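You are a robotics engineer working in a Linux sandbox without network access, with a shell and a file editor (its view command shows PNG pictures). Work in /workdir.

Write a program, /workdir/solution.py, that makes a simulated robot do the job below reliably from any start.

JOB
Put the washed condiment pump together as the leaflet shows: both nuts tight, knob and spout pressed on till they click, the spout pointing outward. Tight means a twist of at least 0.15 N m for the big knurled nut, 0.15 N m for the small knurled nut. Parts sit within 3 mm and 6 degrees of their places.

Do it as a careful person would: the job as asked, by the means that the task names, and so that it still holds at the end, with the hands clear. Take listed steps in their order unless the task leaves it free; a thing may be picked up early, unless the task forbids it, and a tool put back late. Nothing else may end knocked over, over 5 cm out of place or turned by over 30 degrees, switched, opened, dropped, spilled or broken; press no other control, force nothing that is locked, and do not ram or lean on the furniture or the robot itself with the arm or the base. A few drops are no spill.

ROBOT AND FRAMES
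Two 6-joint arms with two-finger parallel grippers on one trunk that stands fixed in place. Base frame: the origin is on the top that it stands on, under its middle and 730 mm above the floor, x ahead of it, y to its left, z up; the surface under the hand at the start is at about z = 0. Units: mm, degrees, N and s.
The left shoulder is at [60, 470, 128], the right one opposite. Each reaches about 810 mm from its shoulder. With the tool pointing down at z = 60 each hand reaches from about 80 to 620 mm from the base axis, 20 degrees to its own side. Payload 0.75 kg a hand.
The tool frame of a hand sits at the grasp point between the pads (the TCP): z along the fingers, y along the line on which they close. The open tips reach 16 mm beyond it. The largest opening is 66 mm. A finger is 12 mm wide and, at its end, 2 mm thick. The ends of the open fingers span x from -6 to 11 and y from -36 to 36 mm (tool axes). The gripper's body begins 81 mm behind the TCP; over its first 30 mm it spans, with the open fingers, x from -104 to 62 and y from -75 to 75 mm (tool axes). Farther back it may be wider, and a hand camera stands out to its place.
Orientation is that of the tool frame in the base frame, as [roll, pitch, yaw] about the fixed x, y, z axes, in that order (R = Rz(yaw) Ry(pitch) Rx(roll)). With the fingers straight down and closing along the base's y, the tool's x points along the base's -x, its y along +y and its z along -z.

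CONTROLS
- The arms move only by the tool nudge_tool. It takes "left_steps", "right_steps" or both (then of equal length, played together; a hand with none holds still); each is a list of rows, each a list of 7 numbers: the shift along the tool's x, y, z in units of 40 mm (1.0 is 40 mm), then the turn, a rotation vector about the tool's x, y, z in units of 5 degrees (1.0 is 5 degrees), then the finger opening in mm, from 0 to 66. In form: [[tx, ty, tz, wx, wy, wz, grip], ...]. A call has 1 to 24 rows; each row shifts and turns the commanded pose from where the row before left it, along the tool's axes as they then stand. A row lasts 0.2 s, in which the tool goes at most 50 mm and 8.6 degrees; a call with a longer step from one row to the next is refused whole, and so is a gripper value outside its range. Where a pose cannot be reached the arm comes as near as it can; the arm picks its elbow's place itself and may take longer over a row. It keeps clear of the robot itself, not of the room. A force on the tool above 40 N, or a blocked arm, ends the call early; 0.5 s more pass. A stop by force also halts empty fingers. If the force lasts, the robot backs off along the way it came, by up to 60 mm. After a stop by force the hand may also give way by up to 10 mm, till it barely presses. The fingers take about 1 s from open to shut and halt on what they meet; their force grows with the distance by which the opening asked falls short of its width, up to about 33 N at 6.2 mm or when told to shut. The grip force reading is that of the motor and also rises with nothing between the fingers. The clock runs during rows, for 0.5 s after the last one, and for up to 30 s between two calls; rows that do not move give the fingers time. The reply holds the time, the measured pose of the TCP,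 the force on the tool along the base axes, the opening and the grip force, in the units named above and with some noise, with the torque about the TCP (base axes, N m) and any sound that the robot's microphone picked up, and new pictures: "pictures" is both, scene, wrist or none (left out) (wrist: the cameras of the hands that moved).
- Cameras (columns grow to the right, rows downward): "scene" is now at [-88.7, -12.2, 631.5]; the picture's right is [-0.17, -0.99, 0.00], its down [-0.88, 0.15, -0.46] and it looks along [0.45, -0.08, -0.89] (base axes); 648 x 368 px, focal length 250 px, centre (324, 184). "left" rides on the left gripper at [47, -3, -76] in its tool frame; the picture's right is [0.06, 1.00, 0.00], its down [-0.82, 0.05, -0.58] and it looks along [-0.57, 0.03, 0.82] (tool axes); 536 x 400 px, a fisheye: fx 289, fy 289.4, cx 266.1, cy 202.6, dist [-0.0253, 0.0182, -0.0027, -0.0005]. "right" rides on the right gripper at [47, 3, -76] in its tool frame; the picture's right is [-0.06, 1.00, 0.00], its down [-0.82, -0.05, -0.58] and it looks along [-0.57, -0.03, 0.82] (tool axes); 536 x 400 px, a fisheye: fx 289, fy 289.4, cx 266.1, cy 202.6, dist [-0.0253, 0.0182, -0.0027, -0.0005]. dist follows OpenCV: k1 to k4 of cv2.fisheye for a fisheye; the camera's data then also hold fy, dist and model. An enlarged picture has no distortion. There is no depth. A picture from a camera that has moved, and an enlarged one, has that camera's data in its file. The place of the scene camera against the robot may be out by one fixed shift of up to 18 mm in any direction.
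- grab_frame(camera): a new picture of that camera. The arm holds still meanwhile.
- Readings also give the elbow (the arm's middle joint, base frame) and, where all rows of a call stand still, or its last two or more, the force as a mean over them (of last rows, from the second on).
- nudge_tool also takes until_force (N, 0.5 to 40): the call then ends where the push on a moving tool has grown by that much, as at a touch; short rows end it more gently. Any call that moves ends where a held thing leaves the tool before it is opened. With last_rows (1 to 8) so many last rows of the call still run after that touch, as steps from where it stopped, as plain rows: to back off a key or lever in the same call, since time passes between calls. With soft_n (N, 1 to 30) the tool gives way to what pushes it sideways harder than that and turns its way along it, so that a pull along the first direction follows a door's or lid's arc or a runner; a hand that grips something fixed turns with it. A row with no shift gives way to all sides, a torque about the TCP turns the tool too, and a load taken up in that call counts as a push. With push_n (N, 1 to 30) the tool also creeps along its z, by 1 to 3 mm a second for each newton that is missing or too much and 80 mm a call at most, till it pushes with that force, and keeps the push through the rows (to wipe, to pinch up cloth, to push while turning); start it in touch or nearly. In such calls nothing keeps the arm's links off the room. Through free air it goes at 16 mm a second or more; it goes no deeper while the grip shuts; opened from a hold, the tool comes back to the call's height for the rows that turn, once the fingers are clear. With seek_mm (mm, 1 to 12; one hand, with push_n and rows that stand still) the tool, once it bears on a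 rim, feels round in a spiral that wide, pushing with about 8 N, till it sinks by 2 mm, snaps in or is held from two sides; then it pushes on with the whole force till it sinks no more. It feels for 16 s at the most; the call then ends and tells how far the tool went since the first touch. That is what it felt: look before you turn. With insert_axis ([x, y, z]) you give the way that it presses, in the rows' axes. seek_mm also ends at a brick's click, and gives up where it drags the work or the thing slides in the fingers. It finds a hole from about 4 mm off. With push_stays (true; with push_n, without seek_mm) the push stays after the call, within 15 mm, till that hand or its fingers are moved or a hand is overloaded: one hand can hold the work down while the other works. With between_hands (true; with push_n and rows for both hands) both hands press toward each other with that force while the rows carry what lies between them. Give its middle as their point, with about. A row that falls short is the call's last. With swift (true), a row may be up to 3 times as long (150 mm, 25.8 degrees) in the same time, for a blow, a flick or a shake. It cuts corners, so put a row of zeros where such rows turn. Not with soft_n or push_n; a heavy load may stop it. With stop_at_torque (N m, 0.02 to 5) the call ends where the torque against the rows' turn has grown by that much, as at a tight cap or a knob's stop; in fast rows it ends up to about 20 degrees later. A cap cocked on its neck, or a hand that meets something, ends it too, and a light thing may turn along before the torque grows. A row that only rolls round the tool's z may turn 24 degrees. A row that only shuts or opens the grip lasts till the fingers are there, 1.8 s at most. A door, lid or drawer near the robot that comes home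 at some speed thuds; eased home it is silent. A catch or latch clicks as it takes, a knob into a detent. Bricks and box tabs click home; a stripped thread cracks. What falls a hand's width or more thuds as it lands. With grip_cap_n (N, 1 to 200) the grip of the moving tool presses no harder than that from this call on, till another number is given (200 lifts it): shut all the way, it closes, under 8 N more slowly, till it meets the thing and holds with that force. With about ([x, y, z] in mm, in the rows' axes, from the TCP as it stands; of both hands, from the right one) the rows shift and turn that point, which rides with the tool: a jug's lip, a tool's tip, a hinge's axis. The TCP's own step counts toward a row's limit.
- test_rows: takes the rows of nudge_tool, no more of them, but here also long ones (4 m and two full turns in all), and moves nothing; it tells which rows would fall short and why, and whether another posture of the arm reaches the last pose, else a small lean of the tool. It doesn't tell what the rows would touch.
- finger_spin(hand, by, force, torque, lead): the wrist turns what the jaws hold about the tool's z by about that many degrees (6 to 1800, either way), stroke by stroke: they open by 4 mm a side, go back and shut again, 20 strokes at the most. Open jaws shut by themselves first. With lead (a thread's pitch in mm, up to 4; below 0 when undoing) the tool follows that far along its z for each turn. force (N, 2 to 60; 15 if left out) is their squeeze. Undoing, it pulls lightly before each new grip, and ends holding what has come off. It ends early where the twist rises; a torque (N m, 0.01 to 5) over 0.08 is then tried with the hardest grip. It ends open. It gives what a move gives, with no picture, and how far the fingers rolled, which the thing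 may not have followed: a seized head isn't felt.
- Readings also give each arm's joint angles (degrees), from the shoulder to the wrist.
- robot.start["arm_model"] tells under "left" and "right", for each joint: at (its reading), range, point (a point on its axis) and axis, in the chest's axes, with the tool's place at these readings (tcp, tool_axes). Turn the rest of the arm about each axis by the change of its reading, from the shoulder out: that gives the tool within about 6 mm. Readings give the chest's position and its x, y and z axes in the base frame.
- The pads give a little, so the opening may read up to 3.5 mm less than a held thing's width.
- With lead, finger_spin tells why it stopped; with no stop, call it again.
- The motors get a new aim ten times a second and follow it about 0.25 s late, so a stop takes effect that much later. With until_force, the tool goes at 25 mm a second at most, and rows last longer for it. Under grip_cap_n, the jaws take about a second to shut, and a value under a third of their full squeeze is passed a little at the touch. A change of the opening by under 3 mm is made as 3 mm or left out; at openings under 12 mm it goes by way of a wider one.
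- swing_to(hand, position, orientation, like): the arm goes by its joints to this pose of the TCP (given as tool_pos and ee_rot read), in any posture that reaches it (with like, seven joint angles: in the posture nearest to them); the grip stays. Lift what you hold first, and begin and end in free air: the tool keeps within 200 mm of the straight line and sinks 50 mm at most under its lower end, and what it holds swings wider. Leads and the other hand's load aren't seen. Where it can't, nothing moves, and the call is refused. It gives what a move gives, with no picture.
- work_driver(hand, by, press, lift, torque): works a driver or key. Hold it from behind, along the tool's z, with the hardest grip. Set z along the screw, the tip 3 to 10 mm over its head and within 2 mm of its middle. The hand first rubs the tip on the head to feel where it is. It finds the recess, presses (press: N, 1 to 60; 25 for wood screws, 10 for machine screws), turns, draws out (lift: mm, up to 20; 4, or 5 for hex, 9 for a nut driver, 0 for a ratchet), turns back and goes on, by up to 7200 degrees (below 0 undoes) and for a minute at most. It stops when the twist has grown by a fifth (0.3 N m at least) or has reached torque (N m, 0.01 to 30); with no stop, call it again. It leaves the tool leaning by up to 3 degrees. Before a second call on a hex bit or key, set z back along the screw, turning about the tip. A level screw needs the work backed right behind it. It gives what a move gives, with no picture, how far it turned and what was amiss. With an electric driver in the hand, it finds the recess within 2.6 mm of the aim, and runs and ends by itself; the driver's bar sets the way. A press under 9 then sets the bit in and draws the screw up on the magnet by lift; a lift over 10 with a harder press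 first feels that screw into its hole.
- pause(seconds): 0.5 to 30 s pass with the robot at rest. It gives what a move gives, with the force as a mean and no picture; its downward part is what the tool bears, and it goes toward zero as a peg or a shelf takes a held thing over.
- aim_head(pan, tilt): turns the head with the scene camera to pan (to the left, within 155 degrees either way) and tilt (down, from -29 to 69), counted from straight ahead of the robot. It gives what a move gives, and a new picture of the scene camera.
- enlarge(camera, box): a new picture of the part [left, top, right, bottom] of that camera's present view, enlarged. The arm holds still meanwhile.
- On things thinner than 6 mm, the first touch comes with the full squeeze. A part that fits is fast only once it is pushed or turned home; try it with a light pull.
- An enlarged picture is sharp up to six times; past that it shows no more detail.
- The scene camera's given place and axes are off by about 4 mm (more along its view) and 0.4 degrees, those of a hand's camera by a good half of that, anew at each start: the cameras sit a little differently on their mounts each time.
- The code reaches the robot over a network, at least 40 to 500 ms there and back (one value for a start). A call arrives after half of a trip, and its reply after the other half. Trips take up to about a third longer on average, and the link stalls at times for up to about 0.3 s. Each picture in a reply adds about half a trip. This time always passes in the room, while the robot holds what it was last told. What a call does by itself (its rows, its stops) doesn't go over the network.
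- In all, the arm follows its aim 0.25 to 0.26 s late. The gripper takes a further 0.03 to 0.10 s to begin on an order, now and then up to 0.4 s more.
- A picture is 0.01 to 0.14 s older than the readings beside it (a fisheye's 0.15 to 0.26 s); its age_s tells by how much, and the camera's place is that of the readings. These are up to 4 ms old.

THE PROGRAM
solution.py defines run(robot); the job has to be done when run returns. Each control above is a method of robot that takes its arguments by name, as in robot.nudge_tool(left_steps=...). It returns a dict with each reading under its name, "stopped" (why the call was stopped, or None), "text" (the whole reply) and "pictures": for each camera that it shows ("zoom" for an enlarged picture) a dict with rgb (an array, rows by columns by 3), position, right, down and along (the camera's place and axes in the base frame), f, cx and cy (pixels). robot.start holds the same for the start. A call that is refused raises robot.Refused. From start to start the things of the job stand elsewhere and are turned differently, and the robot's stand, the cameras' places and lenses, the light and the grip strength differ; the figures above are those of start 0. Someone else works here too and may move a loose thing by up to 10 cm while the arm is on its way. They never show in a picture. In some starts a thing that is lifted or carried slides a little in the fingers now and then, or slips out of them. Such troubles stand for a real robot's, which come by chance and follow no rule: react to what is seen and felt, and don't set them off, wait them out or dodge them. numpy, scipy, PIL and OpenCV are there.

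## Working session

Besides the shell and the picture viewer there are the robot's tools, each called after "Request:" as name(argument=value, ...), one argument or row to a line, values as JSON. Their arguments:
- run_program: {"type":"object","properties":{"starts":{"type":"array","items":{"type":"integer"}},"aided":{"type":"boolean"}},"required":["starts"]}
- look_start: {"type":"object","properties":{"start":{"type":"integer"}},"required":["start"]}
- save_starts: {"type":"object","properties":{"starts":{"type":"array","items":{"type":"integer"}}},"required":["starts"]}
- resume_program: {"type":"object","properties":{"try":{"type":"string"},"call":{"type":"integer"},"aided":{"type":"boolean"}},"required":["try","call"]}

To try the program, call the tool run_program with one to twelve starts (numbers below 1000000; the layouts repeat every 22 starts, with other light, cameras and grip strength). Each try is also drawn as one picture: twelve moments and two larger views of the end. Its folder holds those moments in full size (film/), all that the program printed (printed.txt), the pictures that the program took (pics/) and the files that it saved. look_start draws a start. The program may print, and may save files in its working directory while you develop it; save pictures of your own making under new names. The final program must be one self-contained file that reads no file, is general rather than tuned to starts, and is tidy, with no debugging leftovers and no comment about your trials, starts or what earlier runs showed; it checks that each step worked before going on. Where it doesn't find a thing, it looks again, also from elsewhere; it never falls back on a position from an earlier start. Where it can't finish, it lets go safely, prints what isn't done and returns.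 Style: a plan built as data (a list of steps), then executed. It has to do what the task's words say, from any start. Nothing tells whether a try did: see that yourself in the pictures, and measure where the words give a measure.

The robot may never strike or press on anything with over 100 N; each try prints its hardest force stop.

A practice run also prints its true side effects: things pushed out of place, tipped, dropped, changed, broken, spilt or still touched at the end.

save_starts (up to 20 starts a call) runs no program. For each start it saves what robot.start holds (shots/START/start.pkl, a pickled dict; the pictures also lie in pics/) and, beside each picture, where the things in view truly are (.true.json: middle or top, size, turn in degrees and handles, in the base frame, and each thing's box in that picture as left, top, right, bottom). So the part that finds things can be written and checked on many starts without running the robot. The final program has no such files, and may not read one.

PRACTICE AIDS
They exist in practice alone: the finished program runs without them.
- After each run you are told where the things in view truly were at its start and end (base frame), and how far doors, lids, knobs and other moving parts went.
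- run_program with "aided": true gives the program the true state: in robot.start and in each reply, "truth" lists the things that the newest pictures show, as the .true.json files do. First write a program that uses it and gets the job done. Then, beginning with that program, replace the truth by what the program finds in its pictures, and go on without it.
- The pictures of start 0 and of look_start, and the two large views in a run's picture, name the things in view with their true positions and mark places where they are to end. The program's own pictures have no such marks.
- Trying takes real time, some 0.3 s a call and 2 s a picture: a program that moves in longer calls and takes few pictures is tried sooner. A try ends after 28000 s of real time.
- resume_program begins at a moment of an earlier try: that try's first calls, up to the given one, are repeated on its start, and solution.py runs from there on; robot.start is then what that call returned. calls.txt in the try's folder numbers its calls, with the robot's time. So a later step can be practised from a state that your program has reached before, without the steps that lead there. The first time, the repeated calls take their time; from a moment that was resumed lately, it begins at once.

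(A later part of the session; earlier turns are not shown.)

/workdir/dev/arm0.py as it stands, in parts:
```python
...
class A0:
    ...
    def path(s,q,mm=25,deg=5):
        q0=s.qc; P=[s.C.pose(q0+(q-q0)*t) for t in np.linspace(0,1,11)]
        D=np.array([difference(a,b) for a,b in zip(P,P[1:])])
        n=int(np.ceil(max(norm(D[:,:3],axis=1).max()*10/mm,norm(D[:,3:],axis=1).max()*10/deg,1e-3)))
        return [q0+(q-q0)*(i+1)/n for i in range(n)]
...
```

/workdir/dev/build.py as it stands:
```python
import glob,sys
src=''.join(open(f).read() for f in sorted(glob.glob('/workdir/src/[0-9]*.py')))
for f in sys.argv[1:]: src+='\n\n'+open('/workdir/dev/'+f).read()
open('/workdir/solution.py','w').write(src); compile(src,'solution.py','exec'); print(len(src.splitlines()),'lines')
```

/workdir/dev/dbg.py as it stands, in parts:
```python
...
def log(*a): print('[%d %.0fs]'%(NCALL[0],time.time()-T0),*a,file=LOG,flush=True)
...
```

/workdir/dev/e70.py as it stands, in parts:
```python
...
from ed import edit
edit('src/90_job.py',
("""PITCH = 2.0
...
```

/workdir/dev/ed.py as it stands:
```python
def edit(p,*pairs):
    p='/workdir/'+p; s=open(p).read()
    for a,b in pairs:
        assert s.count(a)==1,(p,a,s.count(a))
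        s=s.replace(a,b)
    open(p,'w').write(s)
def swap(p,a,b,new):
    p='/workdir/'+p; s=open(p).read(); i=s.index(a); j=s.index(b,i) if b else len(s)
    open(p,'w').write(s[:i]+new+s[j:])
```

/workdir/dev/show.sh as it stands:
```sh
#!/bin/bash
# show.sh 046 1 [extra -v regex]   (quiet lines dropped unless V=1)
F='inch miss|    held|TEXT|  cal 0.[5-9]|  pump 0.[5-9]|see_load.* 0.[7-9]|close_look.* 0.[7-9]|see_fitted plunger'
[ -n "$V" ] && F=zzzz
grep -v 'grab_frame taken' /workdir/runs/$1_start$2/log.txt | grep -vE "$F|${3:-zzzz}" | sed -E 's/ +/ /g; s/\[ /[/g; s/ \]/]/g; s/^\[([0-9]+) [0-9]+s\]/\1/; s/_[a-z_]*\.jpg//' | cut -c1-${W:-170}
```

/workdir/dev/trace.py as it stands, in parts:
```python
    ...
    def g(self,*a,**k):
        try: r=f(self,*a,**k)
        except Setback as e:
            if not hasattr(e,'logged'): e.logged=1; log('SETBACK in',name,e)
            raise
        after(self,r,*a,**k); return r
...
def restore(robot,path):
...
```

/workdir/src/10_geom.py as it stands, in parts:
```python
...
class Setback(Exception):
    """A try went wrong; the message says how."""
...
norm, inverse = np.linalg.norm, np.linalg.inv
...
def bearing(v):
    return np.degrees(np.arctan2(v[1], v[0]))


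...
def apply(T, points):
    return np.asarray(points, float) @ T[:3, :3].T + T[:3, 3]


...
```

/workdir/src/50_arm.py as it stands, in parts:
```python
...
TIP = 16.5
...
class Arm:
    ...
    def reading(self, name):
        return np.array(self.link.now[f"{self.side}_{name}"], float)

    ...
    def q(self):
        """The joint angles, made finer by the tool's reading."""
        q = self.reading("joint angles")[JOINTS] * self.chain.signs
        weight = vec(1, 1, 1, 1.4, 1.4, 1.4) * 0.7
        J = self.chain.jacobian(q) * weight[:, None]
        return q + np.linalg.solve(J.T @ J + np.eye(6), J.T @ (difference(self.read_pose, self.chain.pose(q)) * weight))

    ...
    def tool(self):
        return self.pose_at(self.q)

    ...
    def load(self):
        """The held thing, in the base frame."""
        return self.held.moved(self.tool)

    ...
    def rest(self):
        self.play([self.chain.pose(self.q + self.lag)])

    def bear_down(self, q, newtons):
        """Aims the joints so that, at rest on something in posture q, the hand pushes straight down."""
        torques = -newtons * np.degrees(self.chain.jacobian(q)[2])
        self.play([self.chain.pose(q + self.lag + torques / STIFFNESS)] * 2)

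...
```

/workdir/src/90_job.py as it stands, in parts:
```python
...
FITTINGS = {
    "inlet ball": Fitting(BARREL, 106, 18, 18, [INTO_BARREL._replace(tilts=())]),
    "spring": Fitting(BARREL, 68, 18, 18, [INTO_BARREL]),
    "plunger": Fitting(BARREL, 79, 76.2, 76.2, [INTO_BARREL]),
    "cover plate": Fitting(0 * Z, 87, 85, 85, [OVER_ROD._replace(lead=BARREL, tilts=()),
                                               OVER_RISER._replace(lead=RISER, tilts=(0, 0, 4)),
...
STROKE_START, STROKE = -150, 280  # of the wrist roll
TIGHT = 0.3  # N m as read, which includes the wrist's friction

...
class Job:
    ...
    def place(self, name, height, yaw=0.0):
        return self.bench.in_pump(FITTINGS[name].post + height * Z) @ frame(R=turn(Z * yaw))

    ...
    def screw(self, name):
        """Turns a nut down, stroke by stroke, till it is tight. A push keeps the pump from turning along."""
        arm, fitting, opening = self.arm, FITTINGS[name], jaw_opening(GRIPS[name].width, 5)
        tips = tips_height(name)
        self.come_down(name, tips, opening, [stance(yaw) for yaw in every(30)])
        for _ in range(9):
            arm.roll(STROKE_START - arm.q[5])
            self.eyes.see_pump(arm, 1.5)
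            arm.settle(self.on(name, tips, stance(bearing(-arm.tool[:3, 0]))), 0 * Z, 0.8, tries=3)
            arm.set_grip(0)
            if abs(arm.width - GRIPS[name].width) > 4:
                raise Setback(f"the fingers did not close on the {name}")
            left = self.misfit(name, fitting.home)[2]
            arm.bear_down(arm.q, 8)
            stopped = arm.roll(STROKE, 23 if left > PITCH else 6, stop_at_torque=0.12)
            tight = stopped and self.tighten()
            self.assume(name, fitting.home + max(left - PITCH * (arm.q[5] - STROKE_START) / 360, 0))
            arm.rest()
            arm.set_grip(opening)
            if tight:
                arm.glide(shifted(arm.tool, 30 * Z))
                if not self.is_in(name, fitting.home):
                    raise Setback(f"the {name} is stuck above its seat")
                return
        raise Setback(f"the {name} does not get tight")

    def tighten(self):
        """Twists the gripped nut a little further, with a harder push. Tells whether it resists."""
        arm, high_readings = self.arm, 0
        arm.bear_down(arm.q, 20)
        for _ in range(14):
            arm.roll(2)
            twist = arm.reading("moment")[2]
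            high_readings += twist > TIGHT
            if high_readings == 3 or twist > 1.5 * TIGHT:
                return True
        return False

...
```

Request:
resume_program(
  try="059_start35",
  call=236,
  aided=true,
)

```text
start 35: the program ran to its end; ended at 715 s after 167 calls; force stops 0; side effects: sp cover is still touched; sp lock is still touched; picture: runs/063_start35/film.png
truly, at the start (base frame, mm): pump body middle [319.0, -139.0, 64.0], turned 148.0 degrees; inlet ball middle [481.0, 119.0, 10.0], turned -115.0 degrees; outlet ball middle [439.0, 196.0, 7.0], turned -51.0 degrees; spring middle [193.0, -12.0, 14.0], turned 89.0 degrees; plunger middle [448.0, -106.0, 49.0], turned 18.0 degrees; cover plate middle [418.0, -385.0, 24.0], turned -90.0 degrees; portion collar middle [453.0, -243.0, 8.0], turned -144.0 degrees; portion collar middle [246.0, -488.0, 12.0], turned 9.0 degrees; big knurled nut middle [156.0, -327.0, 11.0], turned -52.0 degrees; small knurled nut middle [177.0, -244.0, 7.0], turned 147.0 degrees; plunger knob middle [255.0, -368.0, 21.0], turned 86.0 degrees; pump spout middle [174.0, 95.0, 17.0], turned -160.0 degrees; divider middle [334.0, 380.0, 36.0], turned -90.0 degrees; dispenser lid middle [439.0, 540.0, 18.0], turned -90.0 degrees; divider middle [334.0, 347.0, 36.0], turned -90.0 degrees; leaflet middle [607.0, 540.0, 133.0], turned -90.0 degrees
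truly, at the end (base frame, mm): pump body middle [319.0, -139.0, 64.0], turned 148.0 degrees; outlet ball middle [439.0, 196.0, 7.0], turned -51.0 degrees; plunger middle [346.0, -157.0, 125.0], turned 14.0 degrees; cover plate middle [319.0, -139.0, 89.0], turned 148.0 degrees; portion collar middle [453.0, -243.0, 8.0], turned -144.0 degrees; portion collar middle [246.0, -488.0, 12.0], turned 9.0 degrees; big knurled nut middle [156.0, -327.0, 11.0], turned -52.0 degrees; small knurled nut middle [287.0, -120.0, 100.0], turned 139.0 degrees; plunger knob middle [255.0, -368.0, 21.0], turned 86.0 degrees; pump spout middle [174.0, 95.0, 17.0], turned -160.0 degrees; peg board middle [344.0, 35.0, 16.0], turned -90.0 degrees; divider middle [334.0, 380.0, 36.0], turned -90.0 degrees; label dispenser middle [304.0, 540.0, 35.0], turned -90.0 degrees; divider middle [334.0, 347.0, 36.0], turned -90.0 degrees; drying board middle [344.0, -385.0, 10.0], turned -90.0 degrees; leaflet middle [598.0, -136.0, 133.0], turned -92.0 degrees
```

```bash
cd /workdir; for r in "062 36" "063 35"; do V=1 dev/show.sh $r | grep -E ' T0| T | U |True j6' | cut -c1-130; done
```

```text
215 roll 280 True j6 117.5 [0.08 -0.17 -0.36] [-1.9 -1.1 0.1]
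215 T0 nut 144.0 body -74.0 plate -74.0
217 T 0 0.07 0.06 0.05 j6 116.9 nut 144.0 body -74.0 plate -74.0 30.8 32.1 [1.3 1.8 19.5]
218 T 1 0.24 0.2 0.15 j6 118.1 nut 144.0 body -74.0 plate -74.0 30.8 33.0 [1.9 1.2 19.3]
219 T 2 0.32 0.29 0.23 j6 119.8 nut 144.0 body -74.0 plate -74.0 30.8 32.4 [1.7 2.3 18.6]
220 T 3 0.36 0.32 0.32 j6 121.1 nut 143.0 body -74.0 plate -74.0 30.8 33.3 [-1.5 -0.7 16.9]
221 T 4 0.44 0.4 0.35 j6 122.9 nut 143.0 body -74.0 plate -75.0 31.2 32.5 [2.6 1.8 16.8]
222 T 5 0.53 0.52 0.49 j6 124.5 nut 142.0 body -75.0 plate -75.0 31.2 32.4 [0. -1.2 14.3]
223 T 6 0.59 0.53 0.5 j6 126.0 nut 142.0 body -75.0 plate -75.0 31.2 32.8 [0.9 1.1 14.7]
224 T 7 0.51 0.5 0.47 j6 128.4 nut 141.0 body -75.0 plate -75.0 31.2 32.9 [3.7 3.4 13.9]
225 T 8 0.5 0.46 0.43 j6 130.4 nut 141.0 body -75.0 plate -75.0 31.6 32.4 [0.5 0.7 13.3]
226 T 9 0.47 0.44 0.4 j6 132.7 nut 140.0 body -75.0 plate -75.0 31.6 33.3 [2.4 2.9 13.3]
227 T 10 0.43 0.45 0.37 j6 134.7 nut 140.0 body -75.0 plate -75.0 31.6 32.7 [3.6 4.6 13.9]
228 T 11 0.49 0.47 0.39 j6 136.5 nut 140.0 body -75.0 plate -75.0 31.6 33.5 [1.4 2.3 13.1]
229 T 12 0.42 0.18 0.23 j6 139.1 nut 139.0 body -75.0 plate -76.0 31.6 32.7 [3.2 2. 12.4]
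230 T 13 0.38 0.36 0.34 j6 141.1 nut 139.0 body -75.0 plate -76.0 31.6 33.1 [4.4 3.8 15.1]
231 T 14 0.54 0.52 0.47 j6 142.2 nut 138.0 body -75.0 plate -76.0 31.2 33.2 [4.5 4.3 14.9]
232 T 15 0.28 0.27 0.31 j6 145.8 nut 138.0 body -76.0 plate -77.0 30.8 33.1 [3.8 4.3 11.5]
233 T 16 0.3 0.28 0.27 j6 147.6 nut 137.0 body -76.0 plate -77.0 30.8 33.1 [5.1 5.9 13.9]
234 T 17 0.32 0.31 0.33 j6 149.4 nut 137.0 body -76.0 plate -77.0 30.8 32.5 [5.6 5.9 12.9]
235 U 0 0.08 0.04 0.03 j6 149.4 nut 137.0 body -76.0 plate -77.0
236 U 1 -0.2 -0.2 -0.19 j6 149.3 nut 137.0 body -76.0 plate -77.0
237 U 2 -0.19 -0.17 -0.2 j6 147.1 nut 137.0 body -76.0 plate -77.0
238 U 3 -0.43 -0.41 -0.37 j6 146.6 nut 138.0 body -76.0 plate -77.0
239 U 4 -0.51 -0.48 -0.42 j6 145.3 nut 138.0 body -76.0 plate -77.0
240 U 5 -0.17 -0.13 -0.13 j6 141.0 nut 143.0 body -76.0 plate -76.0
241 U 6 -0.18 -0.14 -0.11 j6 139.1 nut 144.0 body -76.0 plate -76.0
242 U 7 -0.15 -0.12 -0.15 j6 137.0 nut 146.0 body -76.0 plate -76.0
243 U 8 -0.13 -0.07 -0.05 j6 134.5 nut 149.0 body -76.0 plate -76.0
244 U 9 -0.13 -0.11 -0.11 j6 132.7 nut 151.0 body -76.0 plate -76.0
245 U 10 -0.11 -0.04 -0.05 j6 130.4 nut 153.0 body -76.0 plate -76.0
246 U 11 -0.14 -0.13 -0.11 j6 128.5 nut 155.0 body -76.0 plate -76.0
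247 U 12 -0.16 -0.16 -0.12 j6 127.0 nut 156.0 body -76.0 plate -76.0
248 U 13 -0.15 -0.14 -0.16 j6 125.0 nut 158.0 body -76.0 plate -76.0
273 roll 280 True j6 102.7 [-0.1 -0.03 -0.19] [-0.9 0.6 0.1]
273 T0 nut 136.0 body 148.0 plate 148.0
275 T 0 0.09 0.12 0.09 j6 102.2 nut 136.0 body 148.0 plate 148.0 31.8 32.9 [1.1 -0.5 17.5]
276 T 1 0.09 0.1 0.05 j6 104.5 nut 136.0 body 148.0 plate 148.0 31.8 33.1 [0.8 -0.2 15.8]
277 T 2 0.07 0.0 0.04 j6 106.9 nut 136.0 body 148.0 plate 148.0 31.8 33.1 [2.8 4. 16.7]
278 T 3 0.03 -0.07 -0.07 j6 108.6 nut 136.0 body 148.0 plate 148.0 31.7 32.9 [-0.2 -0.6 12.8]
279 T 4 0.13 0.06 0.07 j6 110.5 nut 136.0 body 148.0 plate 148.0 31.4 32.7 [2.1 3.8 16.1]
280 T 5 0.24 0.19 0.18 j6 111.8 nut 134.0 body 148.0 plate 147.0 31.2 33.1 [0.8 2. 15.]
281 T 6 0.18 0.16 0.12 j6 114.0 nut 134.0 body 148.0 plate 147.0 31.2 32.7 [0.2 0.6 12.7]
282 T 7 0.28 0.21 0.18 j6 115.4 nut 133.0 body 148.0 plate 147.0 31.0 33.1 [1. 1.1 14.1]
283 T 8 0.33 0.21 0.21 j6 117.3 nut 132.0 body 148.0 plate 146.0 31.0 32.8 [1.6 3.7 16.8]
284 T 9 0.33 0.28 0.28 j6 119.1 nut 131.0 body 148.0 plate 146.0 31.0 32.6 [0.9 2.5 12.3]
285 T 10 0.39 0.28 0.31 j6 120.8 nut 129.0 body 148.0 plate 146.0 31.0 33.4 [-0.3 -0.5 13.]
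286 T 11 0.4 0.33 0.32 j6 122.7 nut 128.0 body 148.0 plate 146.0 31.0 32.8 [2.5 3.5 14.6]
287 T 12 0.38 0.37 0.3 j6 124.6 nut 127.0 body 148.0 plate 146.0 31.0 33.0 [0.8 0.7 13.3]
288 T 13 0.44 0.38 0.37 j6 126.1 nut 126.0 body 148.0 plate 146.0 31.0 33.0 [1.6 3.6 15.1]
289 T 14 0.44 0.39 0.34 j6 128.5 nut 124.0 body 148.0 plate 146.0 31.0 33.0 [0.7 3.4 13.5]
290 T 15 0.46 0.38 0.4 j6 130.4 nut 123.0 body 148.0 plate 146.0 31.0 32.4 [-1.4 -0.5 13.1]
291 T 16 0.51 0.44 0.39 j6 131.9 nut 122.0 body 148.0 plate 146.0 31.0 33.3 [2.6 4.2 14.5]
292 T 17 0.48 0.39 0.37 j6 134.3 nut 120.0 body 148.0 plate 146.0 31.0 32.5 [2.4 4.7 16.6]
293 U 0 0.05 0.02 0.02 j6 135.2 nut 120.0 body 148.0 plate 146.0
294 U 1 -0.21 -0.18 -0.17 j6 134.8 nut 121.0 body 148.0 plate 146.0
295 U 2 -0.26 -0.19 -0.19 j6 133.3 nut 121.0 body 148.0 plate 147.0
296 U 3 -0.34 -0.24 -0.19 j6 131.4 nut 122.0 body 148.0 plate 147.0
297 U 4 -0.3 -0.24 -0.2 j6 129.5 nut 123.0 body 148.0 plate 147.0
298 U 5 -0.31 -0.27 -0.2 j6 127.7 nut 124.0 body 148.0 plate 148.0
299 U 6 -0.37 -0.28 -0.24 j6 125.8 nut 125.0 body 148.0 plate 148.0
300 U 7 -0.4 -0.3 -0.3 j6 123.7 nut 126.0 body 148.0 plate 148.0
301 U 8 -0.39 -0.33 -0.31 j6 122.0 nut 128.0 body 148.0 plate 148.0
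302 U 9 -0.31 -0.28 -0.27 j6 119.6 nut 130.0 body 148.0 plate 148.0
303 U 10 -0.33 -0.26 -0.23 j6 117.5 nut 132.0 body 148.0 plate 148.0
304 U 11 -0.34 -0.3 -0.26 j6 115.6 nut 134.0 body 148.0 plate 148.0
305 U 12 -0.28 -0.22 -0.21 j6 113.3 nut 136.0 body 148.0 plate 148.0
306 U 13 -0.19 -0.19 -0.15 j6 111.0 nut 139.0 body 148.0 plate 148.0
```

```bash
cd /workdir; cat > dev/p14.py <<'E'
PUSH=10
def run(robot):
    C=[('061_start36','6'),('059_start35','6')]
    gap=lambda c: norm(np.array(pickle.load(open('/workdir/runs/%s/state_%s.pkl'%c,'rb'))['now']['right_tool_pos'])-robot.start['right_tool_pos'])
    J=restore(robot,'%s/state_%s.pkl'%min(C,key=gap)); arm=J.arm
    def truth():
        t=robot.grab_frame(camera='right')['truth']; t=t if isinstance(t,list) else t['things']
        d={o['name']:o for o in t}; g=lambda n: d.get(n,{}).get('yaw',np.nan)
        tip=apply(arm.tool,TIP*Z)
        return 'nut %s body %s plate %s | yaw %.1f tip %s w %.1f'%(g('small knurled nut'),g('pump body'),g('cover plate'),bearing(arm.tool[:3,0]),(tip-J.place('small nut',93)[:3,3]).round(1),arm.width)
    _roll=arm.roll
    def roll(d,*a,**k):
        if d>100: log('T before',truth())
        r=_roll(d,*a,**k)
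        if d>100: log('T after',truth())
        return r
    arm.roll=roll
    def tighten():
        arm.bear_down(arm.q,PUSH); log('T0',truth())
        for k in range(14):
            arm.roll(2); m=arm.reading('moment')[2]; log('T',k,m,'j6 %.1f'%arm.q[5],truth(),arm.reading('ft_force')[2])
            if m>0.75: break
        for k in range(14):
            arm.roll(-2); m=arm.reading('moment')[2]; log('U',k,m,'j6 %.1f'%arm.q[5],truth(),arm.reading('ft_force')[2])
        raise Setback('end')
    J.tighten=tighten
    try: J.screw('small nut')
    except Setback: pass
E
python dev/build.py dbg.py trace.py p14.py
```

```text
2667 lines
```

Request:
resume_program(
  try="059_start35",
  call=236,
  aided=true,
)

```text
start 35: the program ran to its end; ended at 630 s after 102 calls; force stops 0; side effects: sp lock is still touched; picture: runs/064_start35/film.png
truly, at the start (base frame, mm): pump body middle [319.0, -139.0, 64.0], turned 148.0 degrees; inlet ball middle [481.0, 119.0, 10.0], turned -115.0 degrees; outlet ball middle [439.0, 196.0, 7.0], turned -51.0 degrees; spring middle [193.0, -12.0, 14.0], turned 89.0 degrees; plunger middle [448.0, -106.0, 49.0], turned 18.0 degrees; cover plate middle [418.0, -385.0, 24.0], turned -90.0 degrees; portion collar middle [453.0, -243.0, 8.0], turned -144.0 degrees; portion collar middle [246.0, -488.0, 12.0], turned 9.0 degrees; big knurled nut middle [156.0, -327.0, 11.0], turned -52.0 degrees; small knurled nut middle [177.0, -244.0, 7.0], turned 147.0 degrees; plunger knob middle [255.0, -368.0, 21.0], turned 86.0 degrees; pump spout middle [174.0, 95.0, 17.0], turned -160.0 degrees; divider middle [334.0, 380.0, 36.0], turned -90.0 degrees; dispenser lid middle [439.0, 540.0, 18.0], turned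 -90.0 degrees; divider middle [334.0, 347.0, 36.0], turned -90.0 degrees; leaflet middle [607.0, 540.0, 133.0], turned -90.0 degrees
truly, at the end (base frame, mm): pump body middle [319.0, -139.0, 64.0], turned 148.0 degrees; outlet ball middle [439.0, 196.0, 7.0], turned -51.0 degrees; plunger middle [346.0, -157.0, 125.0], turned 13.0 degrees; cover plate middle [320.0, -139.0, 89.0], turned 147.0 degrees; portion collar middle [453.0, -243.0, 8.0], turned -144.0 degrees; portion collar middle [246.0, -488.0, 12.0], turned 9.0 degrees; big knurled nut middle [156.0, -327.0, 11.0], turned -52.0 degrees; small knurled nut middle [287.0, -119.0, 100.0], turned 129.0 degrees; plunger knob middle [255.0, -368.0, 21.0], turned 86.0 degrees; pump spout middle [174.0, 95.0, 17.0], turned -160.0 degrees; peg board middle [344.0, 35.0, 16.0], turned -90.0 degrees; divider middle [334.0, 380.0, 36.0], turned -90.0 degrees; label dispenser middle [304.0, 540.0, 35.0], turned -90.0 degrees; divider middle [334.0, 347.0, 36.0], turned -90.0 degrees; drying board middle [344.0, -385.0, 10.0], turned -90.0 degrees; leaflet middle [598.0, -136.0, 133.0], turned -92.0 degrees
```

Request:
resume_program(
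  try="061_start36",
  call=181,
  aided=true,
)

```text
start 36: the program ran to its end; ended at 397 s after 103 calls; force stops 0; side effects: sp lock is still touched; picture: runs/065_start36/film.png
truly, at the start (base frame, mm): pump body middle [352.0, -171.0, 64.0], turned -74.0 degrees; inlet ball middle [109.0, -83.0, 10.0], turned -116.0 degrees; outlet ball middle [439.0, -102.0, 7.0], turned 166.0 degrees; spring middle [483.0, -42.0, 14.0], turned 90.0 degrees; plunger middle [489.0, 134.0, 49.0], turned 158.0 degrees; cover plate middle [425.0, -376.0, 24.0], turned -91.0 degrees; portion collar middle [222.0, -230.0, 8.0], turned 27.0 degrees; portion collar middle [196.0, -114.0, 8.0], turned -66.0 degrees; big knurled nut middle [450.0, -175.0, 11.0], turned 77.0 degrees; small knurled nut middle [200.0, -398.0, 7.0], turned -147.0 degrees; plunger knob middle [240.0, -499.0, 13.0], turned 178.0 degrees; pump spout middle [321.0, -29.0, 21.0], turned 117.0 degrees; divider middle [334.0, 379.0, 36.0], turned -90.0 degrees; dispenser lid middle [439.0, 540.0, 18.0], turned -90.0 degrees; divider middle [334.0, 346.0, 36.0], turned -90.0 degrees; label dispenser middle [304.0, 540.0, 35.0], turned -90.0 degrees
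truly, at the end (base frame, mm): pump body middle [351.0, -172.0, 64.0], turned -76.0 degrees; outlet ball middle [439.0, -102.0, 7.0], turned 166.0 degrees; plunger middle [343.0, -140.0, 125.0], turned 53.0 degrees; cover plate middle [351.0, -173.0, 89.0], turned -76.0 degrees; portion collar middle [222.0, -230.0, 8.0], turned 27.0 degrees; portion collar middle [196.0, -114.0, 8.0], turned -66.0 degrees; big knurled nut middle [450.0, -175.0, 11.0], turned 77.0 degrees; small knurled nut middle [361.0, -208.0, 100.0], turned 180.0 degrees; plunger knob middle [240.0, -499.0, 13.0], turned 178.0 degrees; pump spout middle [321.0, -29.0, 21.0], turned 117.0 degrees; drying board middle [351.0, -374.0, 10.0], turned -91.0 degrees; leaflet middle [603.0, -177.0, 133.0], turned -93.0 degrees; peg board middle [344.0, 35.0, 16.0], turned -90.0 degrees; divider middle [334.0, 379.0, 36.0], turned -90.0 degrees; label dispenser middle [304.0, 540.0, 35.0], turned -90.0 degrees; divider middle [334.0, 346.0, 36.0], turned -90.0 degrees
```

```bash
cd /workdir; for r in "064 35" "065 36"; do V=1 dev/show.sh $r | grep -E ' T0| T | U |True j6' | cut -c1-130; done
```

```text
246 T before nut 143.0 body 147.0 plate 147.0 | yaw 26.3 tip [-0.1 0.2 10.6] w 31.8
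247 T after nut -137.0 body 147.0 plate 147.0 | yaw 106.9 tip [-0.1 0.2 9.1] w 31.8
254 T before nut -137.0 body 147.0 plate 147.0 | yaw 26.5 tip [-0.5 -0.3 7.6] w 31.0
255 T after nut -57.0 body 148.0 plate 147.0 | yaw 106.9 tip [-0.1 -0.6 6.3] w 31.0
261 T before nut -57.0 body 148.0 plate 147.0 | yaw 26.3 tip [0.4 0.2 6.9] w 31.7
262 T after nut 28.0 body 148.0 plate 147.0 | yaw 106.8 tip [-0.4 1.2 5.1] w 31.0
270 T before nut 28.0 body 148.0 plate 147.0 | yaw 26.4 tip [-0.6 -0.4 6.4] w 31.8
272 roll 280 True j6 120.0 [-0.06 0. -0.14] [0. 0.8 0.7]
272 T after nut 123.0 body 148.0 plate 147.0 | yaw 116.2 tip [0. -0.6 4.9] w 31.7
273 T0 nut 123.0 body 148.0 plate 148.0 | yaw 116.5 tip [0. -0.5 4.8] w 31.7
274 T 0 0.12 j6 119.9 nut 123.0 body 148.0 plate 148.0 | yaw 116.4 tip [0. -0.5 4.8] w 31.7 10.1
275 T 1 0.11 j6 121.8 nut 122.0 body 148.0 plate 147.0 | yaw 114.6 tip [0.1 -0.5 4.6] w 31.7 11.0
276 T 2 0.05 j6 124.8 nut 122.0 body 148.0 plate 147.0 | yaw 111.5 tip [0.1 -0.4 3.9] w 31.2 7.6
277 T 3 0.12 j6 126.3 nut 122.0 body 148.0 plate 147.0 | yaw 110.1 tip [0.2 -0.4 3.7] w 31.0 7.3
278 T 4 0.18 j6 127.7 nut 121.0 body 148.0 plate 147.0 | yaw 108.7 tip [0.1 -0.5 3.7] w 31.0 7.7
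279 T 5 0.19 j6 129.8 nut 120.0 body 148.0 plate 147.0 | yaw 106.6 tip [0.1 -0.5 3.5] w 31.0 10.5
280 T 6 0.24 j6 131.2 nut 119.0 body 148.0 plate 147.0 | yaw 105.2 tip [0.1 -0.5 3.5] w 31.0 7.8
281 T 7 0.32 j6 132.8 nut 118.0 body 148.0 plate 147.0 | yaw 103.6 tip [0.1 -0.6 3.4] w 31.0 6.1
282 T 8 0.35 j6 134.8 nut 117.0 body 148.0 plate 147.0 | yaw 101.7 tip [-0.1 -0.3 3.4] w 31.0 7.9
283 T 9 0.41 j6 136.2 nut 116.0 body 148.0 plate 147.0 | yaw 100.3 tip [-0.1 -0.1 3.3] w 31.0 6.6
284 T 10 0.41 j6 138.2 nut 116.0 body 148.0 plate 147.0 | yaw 98.4 tip [-0.2 -0. 3.2] w 31.0 7.3
285 T 11 0.52 j6 139.7 nut 115.0 body 148.0 plate 147.0 | yaw 96.9 tip [-0.2 -0.1 3.2] w 31.0 4.8
286 T 12 0.54 j6 141.3 nut 114.0 body 148.0 plate 147.0 | yaw 95.3 tip [-0.2 0. 3.1] w 31.0 4.9
287 T 13 0.62 j6 143.0 nut 114.0 body 147.0 plate 147.0 | yaw 93.6 tip [-0.2 0.2 3.] w 31.2 5.9
288 U 0 0.26 j6 143.3 nut 113.0 body 147.0 plate 147.0 | yaw 93.3 tip [-0.2 0.2 3.] w 31.2 8.4
289 U 1 0.02 j6 143.1 nut 113.0 body 147.0 plate 147.0 | yaw 93.3 tip [-0.3 0.2 3.] w 31.2 7.6
290 U 2 -0.09 j6 142.3 nut 113.0 body 147.0 plate 147.0 | yaw 94.2 tip [-0.3 0.2 2.9] w 31.2 9.9
291 U 3 -0.17 j6 140.5 nut 113.0 body 147.0 plate 147.0 | yaw 95.9 tip [-0.2 -0.1 2.8] w 31.0 11.5
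292 U 4 -0.23 j6 139.0 nut 114.0 body 147.0 plate 147.0 | yaw 97.4 tip [-0.2 -0.1 2.5] w 31.0 11.3
293 U 5 -0.34 j6 137.4 nut 114.0 body 148.0 plate 147.0 | yaw 99.0 tip [-0.1 -0.2 2.3] w 31.0 10.4
294 U 6 -0.45 j6 135.5 nut 114.0 body 148.0 plate 147.0 | yaw 100.6 tip [-0.3 -0.2 2.1] w 31.0 7.9
295 U 7 -0.48 j6 133.9 nut 115.0 body 148.0 plate 147.0 | yaw 102.3 tip [-0.2 -0.3 2.1] w 31.0 6.0
296 U 8 -0.29 j6 130.9 nut 118.0 body 148.0 plate 147.0 | yaw 105.3 tip [-0.2 -0.3 2.1] w 31.0 11.1
297 U 9 -0.22 j6 128.6 nut 120.0 body 148.0 plate 147.0 | yaw 107.6 tip [-0.2 -0.3 2.1] w 31.0 7.1
298 U 10 -0.17 j6 126.3 nut 123.0 body 148.0 plate 147.0 | yaw 110.0 tip [-0.2 -0.3 2.1] w 31.0 6.7
299 U 11 -0.06 j6 123.8 nut 125.0 body 148.0 plate 147.0 | yaw 112.5 tip [-0.2 -0.3 2.1] w 31.0 10.8
300 U 12 -0.08 j6 121.7 nut 127.0 body 148.0 plate 147.0 | yaw 114.6 tip [-0.2 -0.3 2.1] w 31.0 7.1
301 U 13 -0.03 j6 119.6 nut 129.0 body 148.0 plate 147.0 | yaw 116.7 tip [-0.2 -0.3 2.1] w 31.0 8.0
191 T before nut 171.0 body -74.0 plate -74.0 | yaw 6.0 tip [0. -0.2 10.] w 30.8
192 T after nut -108.0 body -74.0 plate -74.0 | yaw 86.4 tip [0. -0.3 8.6] w 30.8
199 T before nut -108.0 body -74.0 plate -74.0 | yaw 6.4 tip [-0.9 0.2 9.1] w 31.6
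200 T after nut -27.0 body -74.0 plate -74.0 | yaw 86.7 tip [-0.4 -1.3 7.1] w 31.6
206 T before nut -27.0 body -74.0 plate -74.0 | yaw 6.6 tip [0.4 0.4 7.9] w 32.0
207 T after nut 53.0 body -74.0 plate -74.0 | yaw 87.4 tip [0.1 0.6 6.3] w 32.0
216 T before nut 53.0 body -74.0 plate -74.0 | yaw 6.4 tip [0.1 0.2 5.5] w 30.8
218 roll 280 True j6 102.8 [0.05 -0.15 -0.26] [-2. -0.1 0.5]
218 T after nut 160.0 body -74.0 plate -74.0 | yaw 113.8 tip [0.3 0.1 4.2] w 30.8
219 T0 nut 160.0 body -74.0 plate -74.0 | yaw 113.9 tip [0.3 0.1 4.1] w 30.8
220 T 0 0.12 j6 102.7 nut 160.0 body -74.0 plate -74.0 | yaw 114.0 tip [0.4 0.1 4.1] w 30.8 14.3
221 T 1 0.36 j6 103.1 nut 160.0 body -74.0 plate -74.0 | yaw 113.8 tip [0.3 0.2 4.] w 30.8 9.5
222 T 2 0.42 j6 104.5 nut 159.0 body -74.0 plate -74.0 | yaw 112.4 tip [0.2 0.2 3.9] w 30.8 7.6
223 T 3 0.46 j6 106.2 nut 159.0 body -74.0 plate -74.0 | yaw 110.7 tip [0.1 0.4 3.8] w 30.8 6.8
224 T 4 0.54 j6 108.0 nut 158.0 body -74.0 plate -74.0 | yaw 109.0 tip [0. 0.4 3.8] w 31.2 8.0
225 T 5 0.53 j6 109.5 nut 158.0 body -74.0 plate -74.0 | yaw 107.6 tip [-0.5 0.9 3.5] w 31.2 7.3
226 T 6 0.49 j6 112.0 nut 157.0 body -75.0 plate -75.0 | yaw 105.2 tip [-0.7 1.2 3.4] w 31.2 7.6
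227 T 7 0.46 j6 114.5 nut 157.0 body -75.0 plate -75.0 | yaw 102.7 tip [-1.1 1.4 3.5] w 31.6 7.1
228 T 8 0.44 j6 116.5 nut 157.0 body -75.0 plate -75.0 | yaw 100.8 tip [-1.2 1.8 3.5] w 31.6 8.2
229 T 9 0.44 j6 118.7 nut 157.0 body -75.0 plate -75.0 | yaw 98.7 tip [-1.3 2.3 3.5] w 31.6 7.5
230 T 10 0.24 j6 121.9 nut 156.0 body -75.0 plate -75.0 | yaw 95.3 tip [-1. 2.7 3.6] w 31.2 6.5
231 T 11 0.45 j6 122.0 nut 156.0 body -75.0 plate -75.0 | yaw 95.2 tip [-1. 2.7 3.6] w 31.2 8.2
232 T 12 0.59 j6 123.3 nut 156.0 body -75.0 plate -76.0 | yaw 94.0 tip [-1.1 2.8 3.6] w 31.2 8.8
233 T 13 0.31 j6 127.0 nut 155.0 body -76.0 plate -76.0 | yaw 90.3 tip [-0.8 3.9 3.5] w 30.8 7.4
234 U 0 0.05 j6 127.1 nut 155.0 body -76.0 plate -76.0 | yaw 90.2 tip [-0.8 3.9 3.5] w 30.8 8.0
235 U 1 -0.29 j6 126.9 nut 155.0 body -76.0 plate -76.0 | yaw 90.3 tip [-0.9 3.9 3.4] w 30.8 6.7
236 U 2 -0.42 j6 126.2 nut 155.0 body -76.0 plate -76.0 | yaw 90.9 tip [-1. 3.9 3.4] w 30.8 7.0
237 U 3 -0.45 j6 124.2 nut 157.0 body -76.0 plate -76.0 | yaw 92.9 tip [-1.1 4. 3.3] w 30.8 10.5
238 U 4 -0.28 j6 121.1 nut 160.0 body -76.0 plate -76.0 | yaw 96.0 tip [-1.4 4. 3.3] w 30.8 11.2
239 U 5 -0.2 j6 118.4 nut 163.0 body -76.0 plate -76.0 | yaw 98.7 tip [-1.6 3.9 3.3] w 30.8 11.1
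240 U 6 -0.13 j6 116.3 nut 165.0 body -76.0 plate -76.0 | yaw 100.8 tip [-1.8 3.9 3.3] w 30.8 10.7
241 U 7 -0.11 j6 114.0 nut 167.0 body -76.0 plate -76.0 | yaw 103.1 tip [-2. 3.9 3.2] w 30.8 11.9
242 U 8 -0.1 j6 111.9 nut 170.0 body -76.0 plate -76.0 | yaw 105.2 tip [-2.2 3.8 3.2] w 30.8 10.8
243 U 9 -0.11 j6 109.9 nut 172.0 body -76.0 plate -76.0 | yaw 107.3 tip [-2.4 3.8 3.4] w 30.8 11.0
244 U 10 -0.09 j6 107.8 nut 174.0 body -76.0 plate -76.0 | yaw 109.4 tip [-2.6 3.7 3.5] w 30.8 11.7
245 U 11 0.0 j6 105.8 nut 176.0 body -76.0 plate -76.0 | yaw 111.5 tip [-2.7 3.7 3.5] w 30.8 9.8
246 U 12 -0.07 j6 103.6 nut 178.0 body -76.0 plate -76.0 | yaw 113.6 tip [-2.9 3.5 3.5] w 30.8 10.6
247 U 13 -0.08 j6 101.9 nut 180.0 body -76.0 plate -76.0 | yaw 115.4 tip [-2.9 3.7 3.4] w 30.8 9.5
```

```bash
cd /workdir; cat > dev/e72.py <<'E'
import sys; sys.path.insert(0,'/workdir/dev')
from ed import edit
edit('src/90_job.py',
("TIGHT = 0.3  #","TIGHT = 0.36  #"),
("tight = stopped and self.tighten()","tight = stopped and self.tighten(name)"),
("""    def tighten(self):
        \"\"\"Twists the gripped nut a little further, with a harder push. Tells whether it resists.\"\"\"
        arm, high_readings = self.arm, 0
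        arm.bear_down(arm.q, 20)
        for _ in range(14):
            arm.roll(2)
            twist = arm.reading("moment")[2]
            high_readings += twist > TIGHT
            if high_readings == 3 or twist > 1.5 * TIGHT:
                return True
""","""    def tighten(self, name):
        \"\"\"Twists the gripped nut a little further, and tells whether it resists. The finger tips must
        not have slid down onto the cover plate, whose friction would feel the same.\"\"\"
        arm, high_readings = self.arm, 0
        plate = self.place(name, FITTINGS[name].home)[2, 3]
        arm.bear_down(arm.q, 10)
        for _ in range(14):
            arm.roll(2)
            if apply(arm.tool, TIP * Z)[2] < plate + 1.5:
                break
            twist = arm.reading("moment")[2]
            high_readings += twist > TIGHT
            if high_readings == 2 or twist > TIGHT + 0.12:
                return True
"""))
E
python dev/e72.py; grep -E 'STEP [68] ' runs/057_start{40,23,22,37,34}/log.txt | cut -c1-90
cat > dev/p14.py <<'E'
def run(robot):
    C=[('057_start%d'%s,k) for s in (40,23,22,37,34) for k in '68']
    gap=lambda c: norm(np.array(pickle.load(open('/workdir/runs/%s/state_%s.pkl'%c,'rb'))['now']['right_tool_pos'])-robot.start['right_tool_pos'])
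    c=min(C,key=gap); J=restore(robot,'%s/state_%s.pkl'%c); arm=J.arm; name={'6':'small nut','8':'big nut'}[c[1]]
    def truth():
        t=robot.grab_frame(camera='right')['truth']; t=t if isinstance(t,list) else t['things']
        d={o['name']:o for o in t}; g=lambda n: d.get(n,{}).get('yaw',np.nan)
        tip=apply(arm.tool,TIP*Z)
        return 'nut %s body %s | tip %s w %.1f'%(g(name.replace(' ',' knurled ')),g('pump body'),(tip-J.place(name,93)[:3,3]).round(1),arm.width)
    _t=J.tighten
    def tighten(name):
        log('T0',truth()); r=_t(name); log('T done',r,truth())
        if not r: return r
        arm.rest(); arm.bear_down(arm.q,10)
        for k in range(9):
            arm.roll(-2); m=arm.reading('moment')[2]; log('U',k,m,'j6 %.1f'%arm.q[5],truth())
        for k in range(22):
            arm.roll(2); m=arm.reading('moment')[2]; log('V',k,m,'j6 %.1f'%arm.q[5],truth())
        return r
    J.tighten=tighten
    J.screw(name)
E
python dev/build.py dbg.py trace.py p14.py
```

```text
runs/057_start40/log.txt:[211 858s] STEP 6 tighten the small nut robot 500 s cpu 115 MB 44
runs/057_start40/log.txt:[303 1093s] STEP 8 tighten the big nut robot 667 s cpu 129 MB 440
runs/057_start23/log.txt:[219 758s] STEP 6 tighten the small nut robot 366 s cpu 111 MB 43
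runs/057_start23/log.txt:[313 984s] STEP 8 tighten the big nut robot 501 s cpu 123 MB 433
runs/057_start22/log.txt:[161 663s] STEP 6 tighten the small nut robot 359 s cpu 77 MB 425
runs/057_start22/log.txt:[241 919s] STEP 8 tighten the big nut robot 520 s cpu 91 MB 425
runs/057_start37/log.txt:[153 539s] STEP 6 tighten the small nut robot 272 s cpu 80 MB 425
runs/057_start37/log.txt:[237 729s] STEP 8 tighten the big nut robot 404 s cpu 93 MB 425
runs/057_start34/log.txt:[180 640s] STEP 6 tighten the small nut robot 328 s cpu 92 MB 442
runs/057_start34/log.txt:[286 884s] STEP 8 tighten the big nut robot 496 s cpu 103 MB 442
2664 lines
```

Request:
resume_program(
  try="057_start40",
  call=303,
  aided=true,
)

```text
start 40: the program ran to its end; ended at 804 s after 109 calls; force stops 0; side effects: none; picture: runs/066_start40/film.png
truly, at the start (base frame, mm): pump body middle [344.0, -170.0, 64.0], turned -90.0 degrees; inlet ball middle [242.0, -163.0, 10.0], turned 170.0 degrees; outlet ball middle [373.0, -58.0, 7.0], turned -153.0 degrees; spring middle [428.0, 194.0, 14.0], turned 2.0 degrees; plunger middle [584.0, 150.0, 11.0], turned -88.0 degrees; cover plate middle [448.0, -390.0, 24.0], turned -89.0 degrees; portion collar middle [253.0, -294.0, 12.0], turned -32.0 degrees; portion collar middle [199.0, -143.0, 8.0], turned -179.0 degrees; big knurled nut middle [152.0, -321.0, 11.0], turned -18.0 degrees; small knurled nut middle [308.0, -334.0, 15.0], turned 31.0 degrees; plunger knob middle [313.0, -414.0, 21.0], turned 53.0 degrees; pump spout middle [458.0, -108.0, 17.0], turned 146.0 degrees; divider middle [334.0, 380.0, 36.0], turned -90.0 degrees; dispenser lid middle [439.0, 540.0, 18.0], turned -90.0 degrees; divider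 middle [334.0, 347.0, 36.0], turned -90.0 degrees; leaflet middle [607.0, 540.0, 133.0], turned -90.0 degrees
truly, at the end (base frame, mm): pump body middle [333.0, -173.0, 64.0], turned -105.0 degrees; outlet ball middle [373.0, -58.0, 7.0], turned -153.0 degrees; plunger middle [341.0, -141.0, 125.0], turned 37.0 degrees; cover plate middle [332.0, -174.0, 89.0], turned -105.0 degrees; portion collar middle [253.0, -294.0, 12.0], turned -32.0 degrees; portion collar middle [199.0, -143.0, 8.0], turned -179.0 degrees; big knurled nut middle [341.0, -142.0, 103.0], turned 83.0 degrees; small knurled nut middle [323.0, -209.0, 100.0], turned -9.0 degrees; plunger knob middle [313.0, -414.0, 21.0], turned 53.0 degrees; pump spout middle [458.0, -108.0, 17.0], turned 146.0 degrees; peg board middle [380.0, 75.0, 16.0], turned -93.0 degrees; leaflet middle [608.0, -170.0, 133.0], turned -90.0 degrees; divider middle [334.0, 380.0, 36.0], turned -90.0 degrees; label dispenser middle [304.0, 540.0, 35.0], turned -90.0 degrees; drying board middle [374.0, -391.0, 10.0], turned -89.0 degrees; divider middle [334.0, 347.0, 36.0], turned -90.0 degrees
```

Request:
resume_program(
  try="057_start37",
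  call=237,
  aided=true,
)

```text
start 37: the program ran to its end; ended at 512 s after 112 calls; force stops 0; side effects: none; picture: runs/067_start37/film.png
truly, at the start (base frame, mm): pump body middle [277.0, -132.0, 64.0], turned 168.0 degrees; inlet ball middle [142.0, -170.0, 10.0], turned 83.0 degrees; outlet ball middle [311.0, 153.0, 7.0], turned -145.0 degrees; spring middle [451.0, -148.0, 29.0], turned 171.0 degrees; plunger middle [444.0, -237.0, 49.0], turned -130.0 degrees; cover plate middle [428.0, -395.0, 24.0], turned -88.0 degrees; portion collar middle [389.0, -114.0, 8.0], turned 68.0 degrees; portion collar middle [306.0, -345.0, 16.0], turned 67.0 degrees; big knurled nut middle [166.0, -275.0, 11.0], turned 145.0 degrees; small knurled nut middle [321.0, -224.0, 7.0], turned 105.0 degrees; plunger knob middle [246.0, -237.0, 13.0], turned -93.0 degrees; pump spout middle [373.0, 45.0, 19.0], turned 122.0 degrees; divider middle [334.0, 380.0, 36.0], turned -90.0 degrees; divider middle [334.0, 347.0, 36.0], turned -90.0 degrees; dispenser lid middle [439.0, 540.0, 18.0], turned -90.0 degrees; drying board middle [355.0, -398.0, 10.0], turned -88.0 degrees
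truly, at the end (base frame, mm): pump body middle [277.0, -131.0, 64.0], turned 160.0 degrees; outlet ball middle [311.0, 153.0, 7.0], turned -145.0 degrees; spring middle [308.0, -142.0, 47.0], turned 173.0 degrees; plunger middle [307.0, -142.0, 125.0], turned -136.0 degrees; cover plate middle [276.0, -131.0, 89.0], turned 160.0 degrees; portion collar middle [389.0, -114.0, 8.0], turned 68.0 degrees; portion collar middle [306.0, -345.0, 16.0], turned 67.0 degrees; big knurled nut middle [308.0, -142.0, 103.0], turned -146.0 degrees; small knurled nut middle [242.0, -118.0, 100.0], turned 74.0 degrees; plunger knob middle [246.0, -237.0, 13.0], turned -93.0 degrees; pump spout middle [373.0, 45.0, 19.0], turned 122.0 degrees; peg board middle [320.0, 29.0, 16.0], turned -92.0 degrees; divider middle [334.0, 380.0, 36.0], turned -90.0 degrees; label dispenser middle [304.0, 540.0, 35.0], turned -90.0 degrees; divider middle [334.0, 347.0, 36.0], turned -90.0 degrees; drying board middle [355.0, -398.0, 10.0], turned -88.0 degrees
```

Request:
resume_program(
  try="057_start22",
  call=161,
  aided=true,
)

```text
start 22: the program ran to its end; ended at 514 s after 111 calls; force stops 0; side effects: none; picture: runs/068_start22/film.png
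truly, at the start (base frame, mm): pump body middle [363.0, -208.0, 64.0], turned -5.0 degrees; inlet ball middle [406.0, -9.0, 18.0], turned 36.0 degrees; outlet ball middle [464.0, -43.0, 7.0], turned -135.0 degrees; spring middle [428.0, 75.0, 37.0], turned -17.0 degrees; plunger middle [116.0, 1.0, 49.0], turned -24.0 degrees; cover plate middle [451.0, -407.0, 24.0], turned -91.0 degrees; portion collar middle [267.0, -455.0, 16.0], turned 30.0 degrees; portion collar middle [467.0, -265.0, 8.0], turned 19.0 degrees; big knurled nut middle [231.0, -126.0, 11.0], turned -151.0 degrees; small knurled nut middle [331.0, -313.0, 15.0], turned -177.0 degrees; plunger knob middle [212.0, -224.0, 13.0], turned 66.0 degrees; pump spout middle [511.0, 120.0, 17.0], turned 95.0 degrees; divider middle [334.0, 379.0, 36.0], turned -90.0 degrees; dispenser lid middle [439.0, 540.0, 18.0], turned -90.0 degrees; drying board middle [377.0, -406.0, 10.0], turned -91.0 degrees; divider middle [334.0, 346.0, 36.0], turned -90.0 degrees
truly, at the end (base frame, mm): pump body middle [363.0, -209.0, 64.0], turned -6.0 degrees; inlet ball middle [330.0, -206.0, 28.0], turned 16.0 degrees; outlet ball middle [464.0, -43.0, 7.0], turned -135.0 degrees; spring middle [330.0, -206.0, 47.0], turned 97.0 degrees; plunger middle [330.0, -206.0, 125.0], turned -75.0 degrees; cover plate middle [364.0, -208.0, 89.0], turned -7.0 degrees; portion collar middle [267.0, -455.0, 16.0], turned 30.0 degrees; big knurled nut middle [231.0, -126.0, 11.0], turned -151.0 degrees; small knurled nut middle [400.0, -213.0, 100.0], turned 70.0 degrees; plunger knob middle [212.0, -224.0, 13.0], turned 66.0 degrees; pump spout middle [511.0, 120.0, 17.0], turned 95.0 degrees; leaflet middle [608.0, -170.0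, 133.0], turned -90.0 degrees; drying board middle [377.0, -406.0, 10.0], turned -91.0 degrees; divider middle [334.0, 379.0, 36.0], turned -90.0 degrees; label dispenser middle [304.0, 540.0, 35.0], turned -90.0 degrees; divider middle [334.0, 346.0, 36.0], turned -90.0 degrees
```

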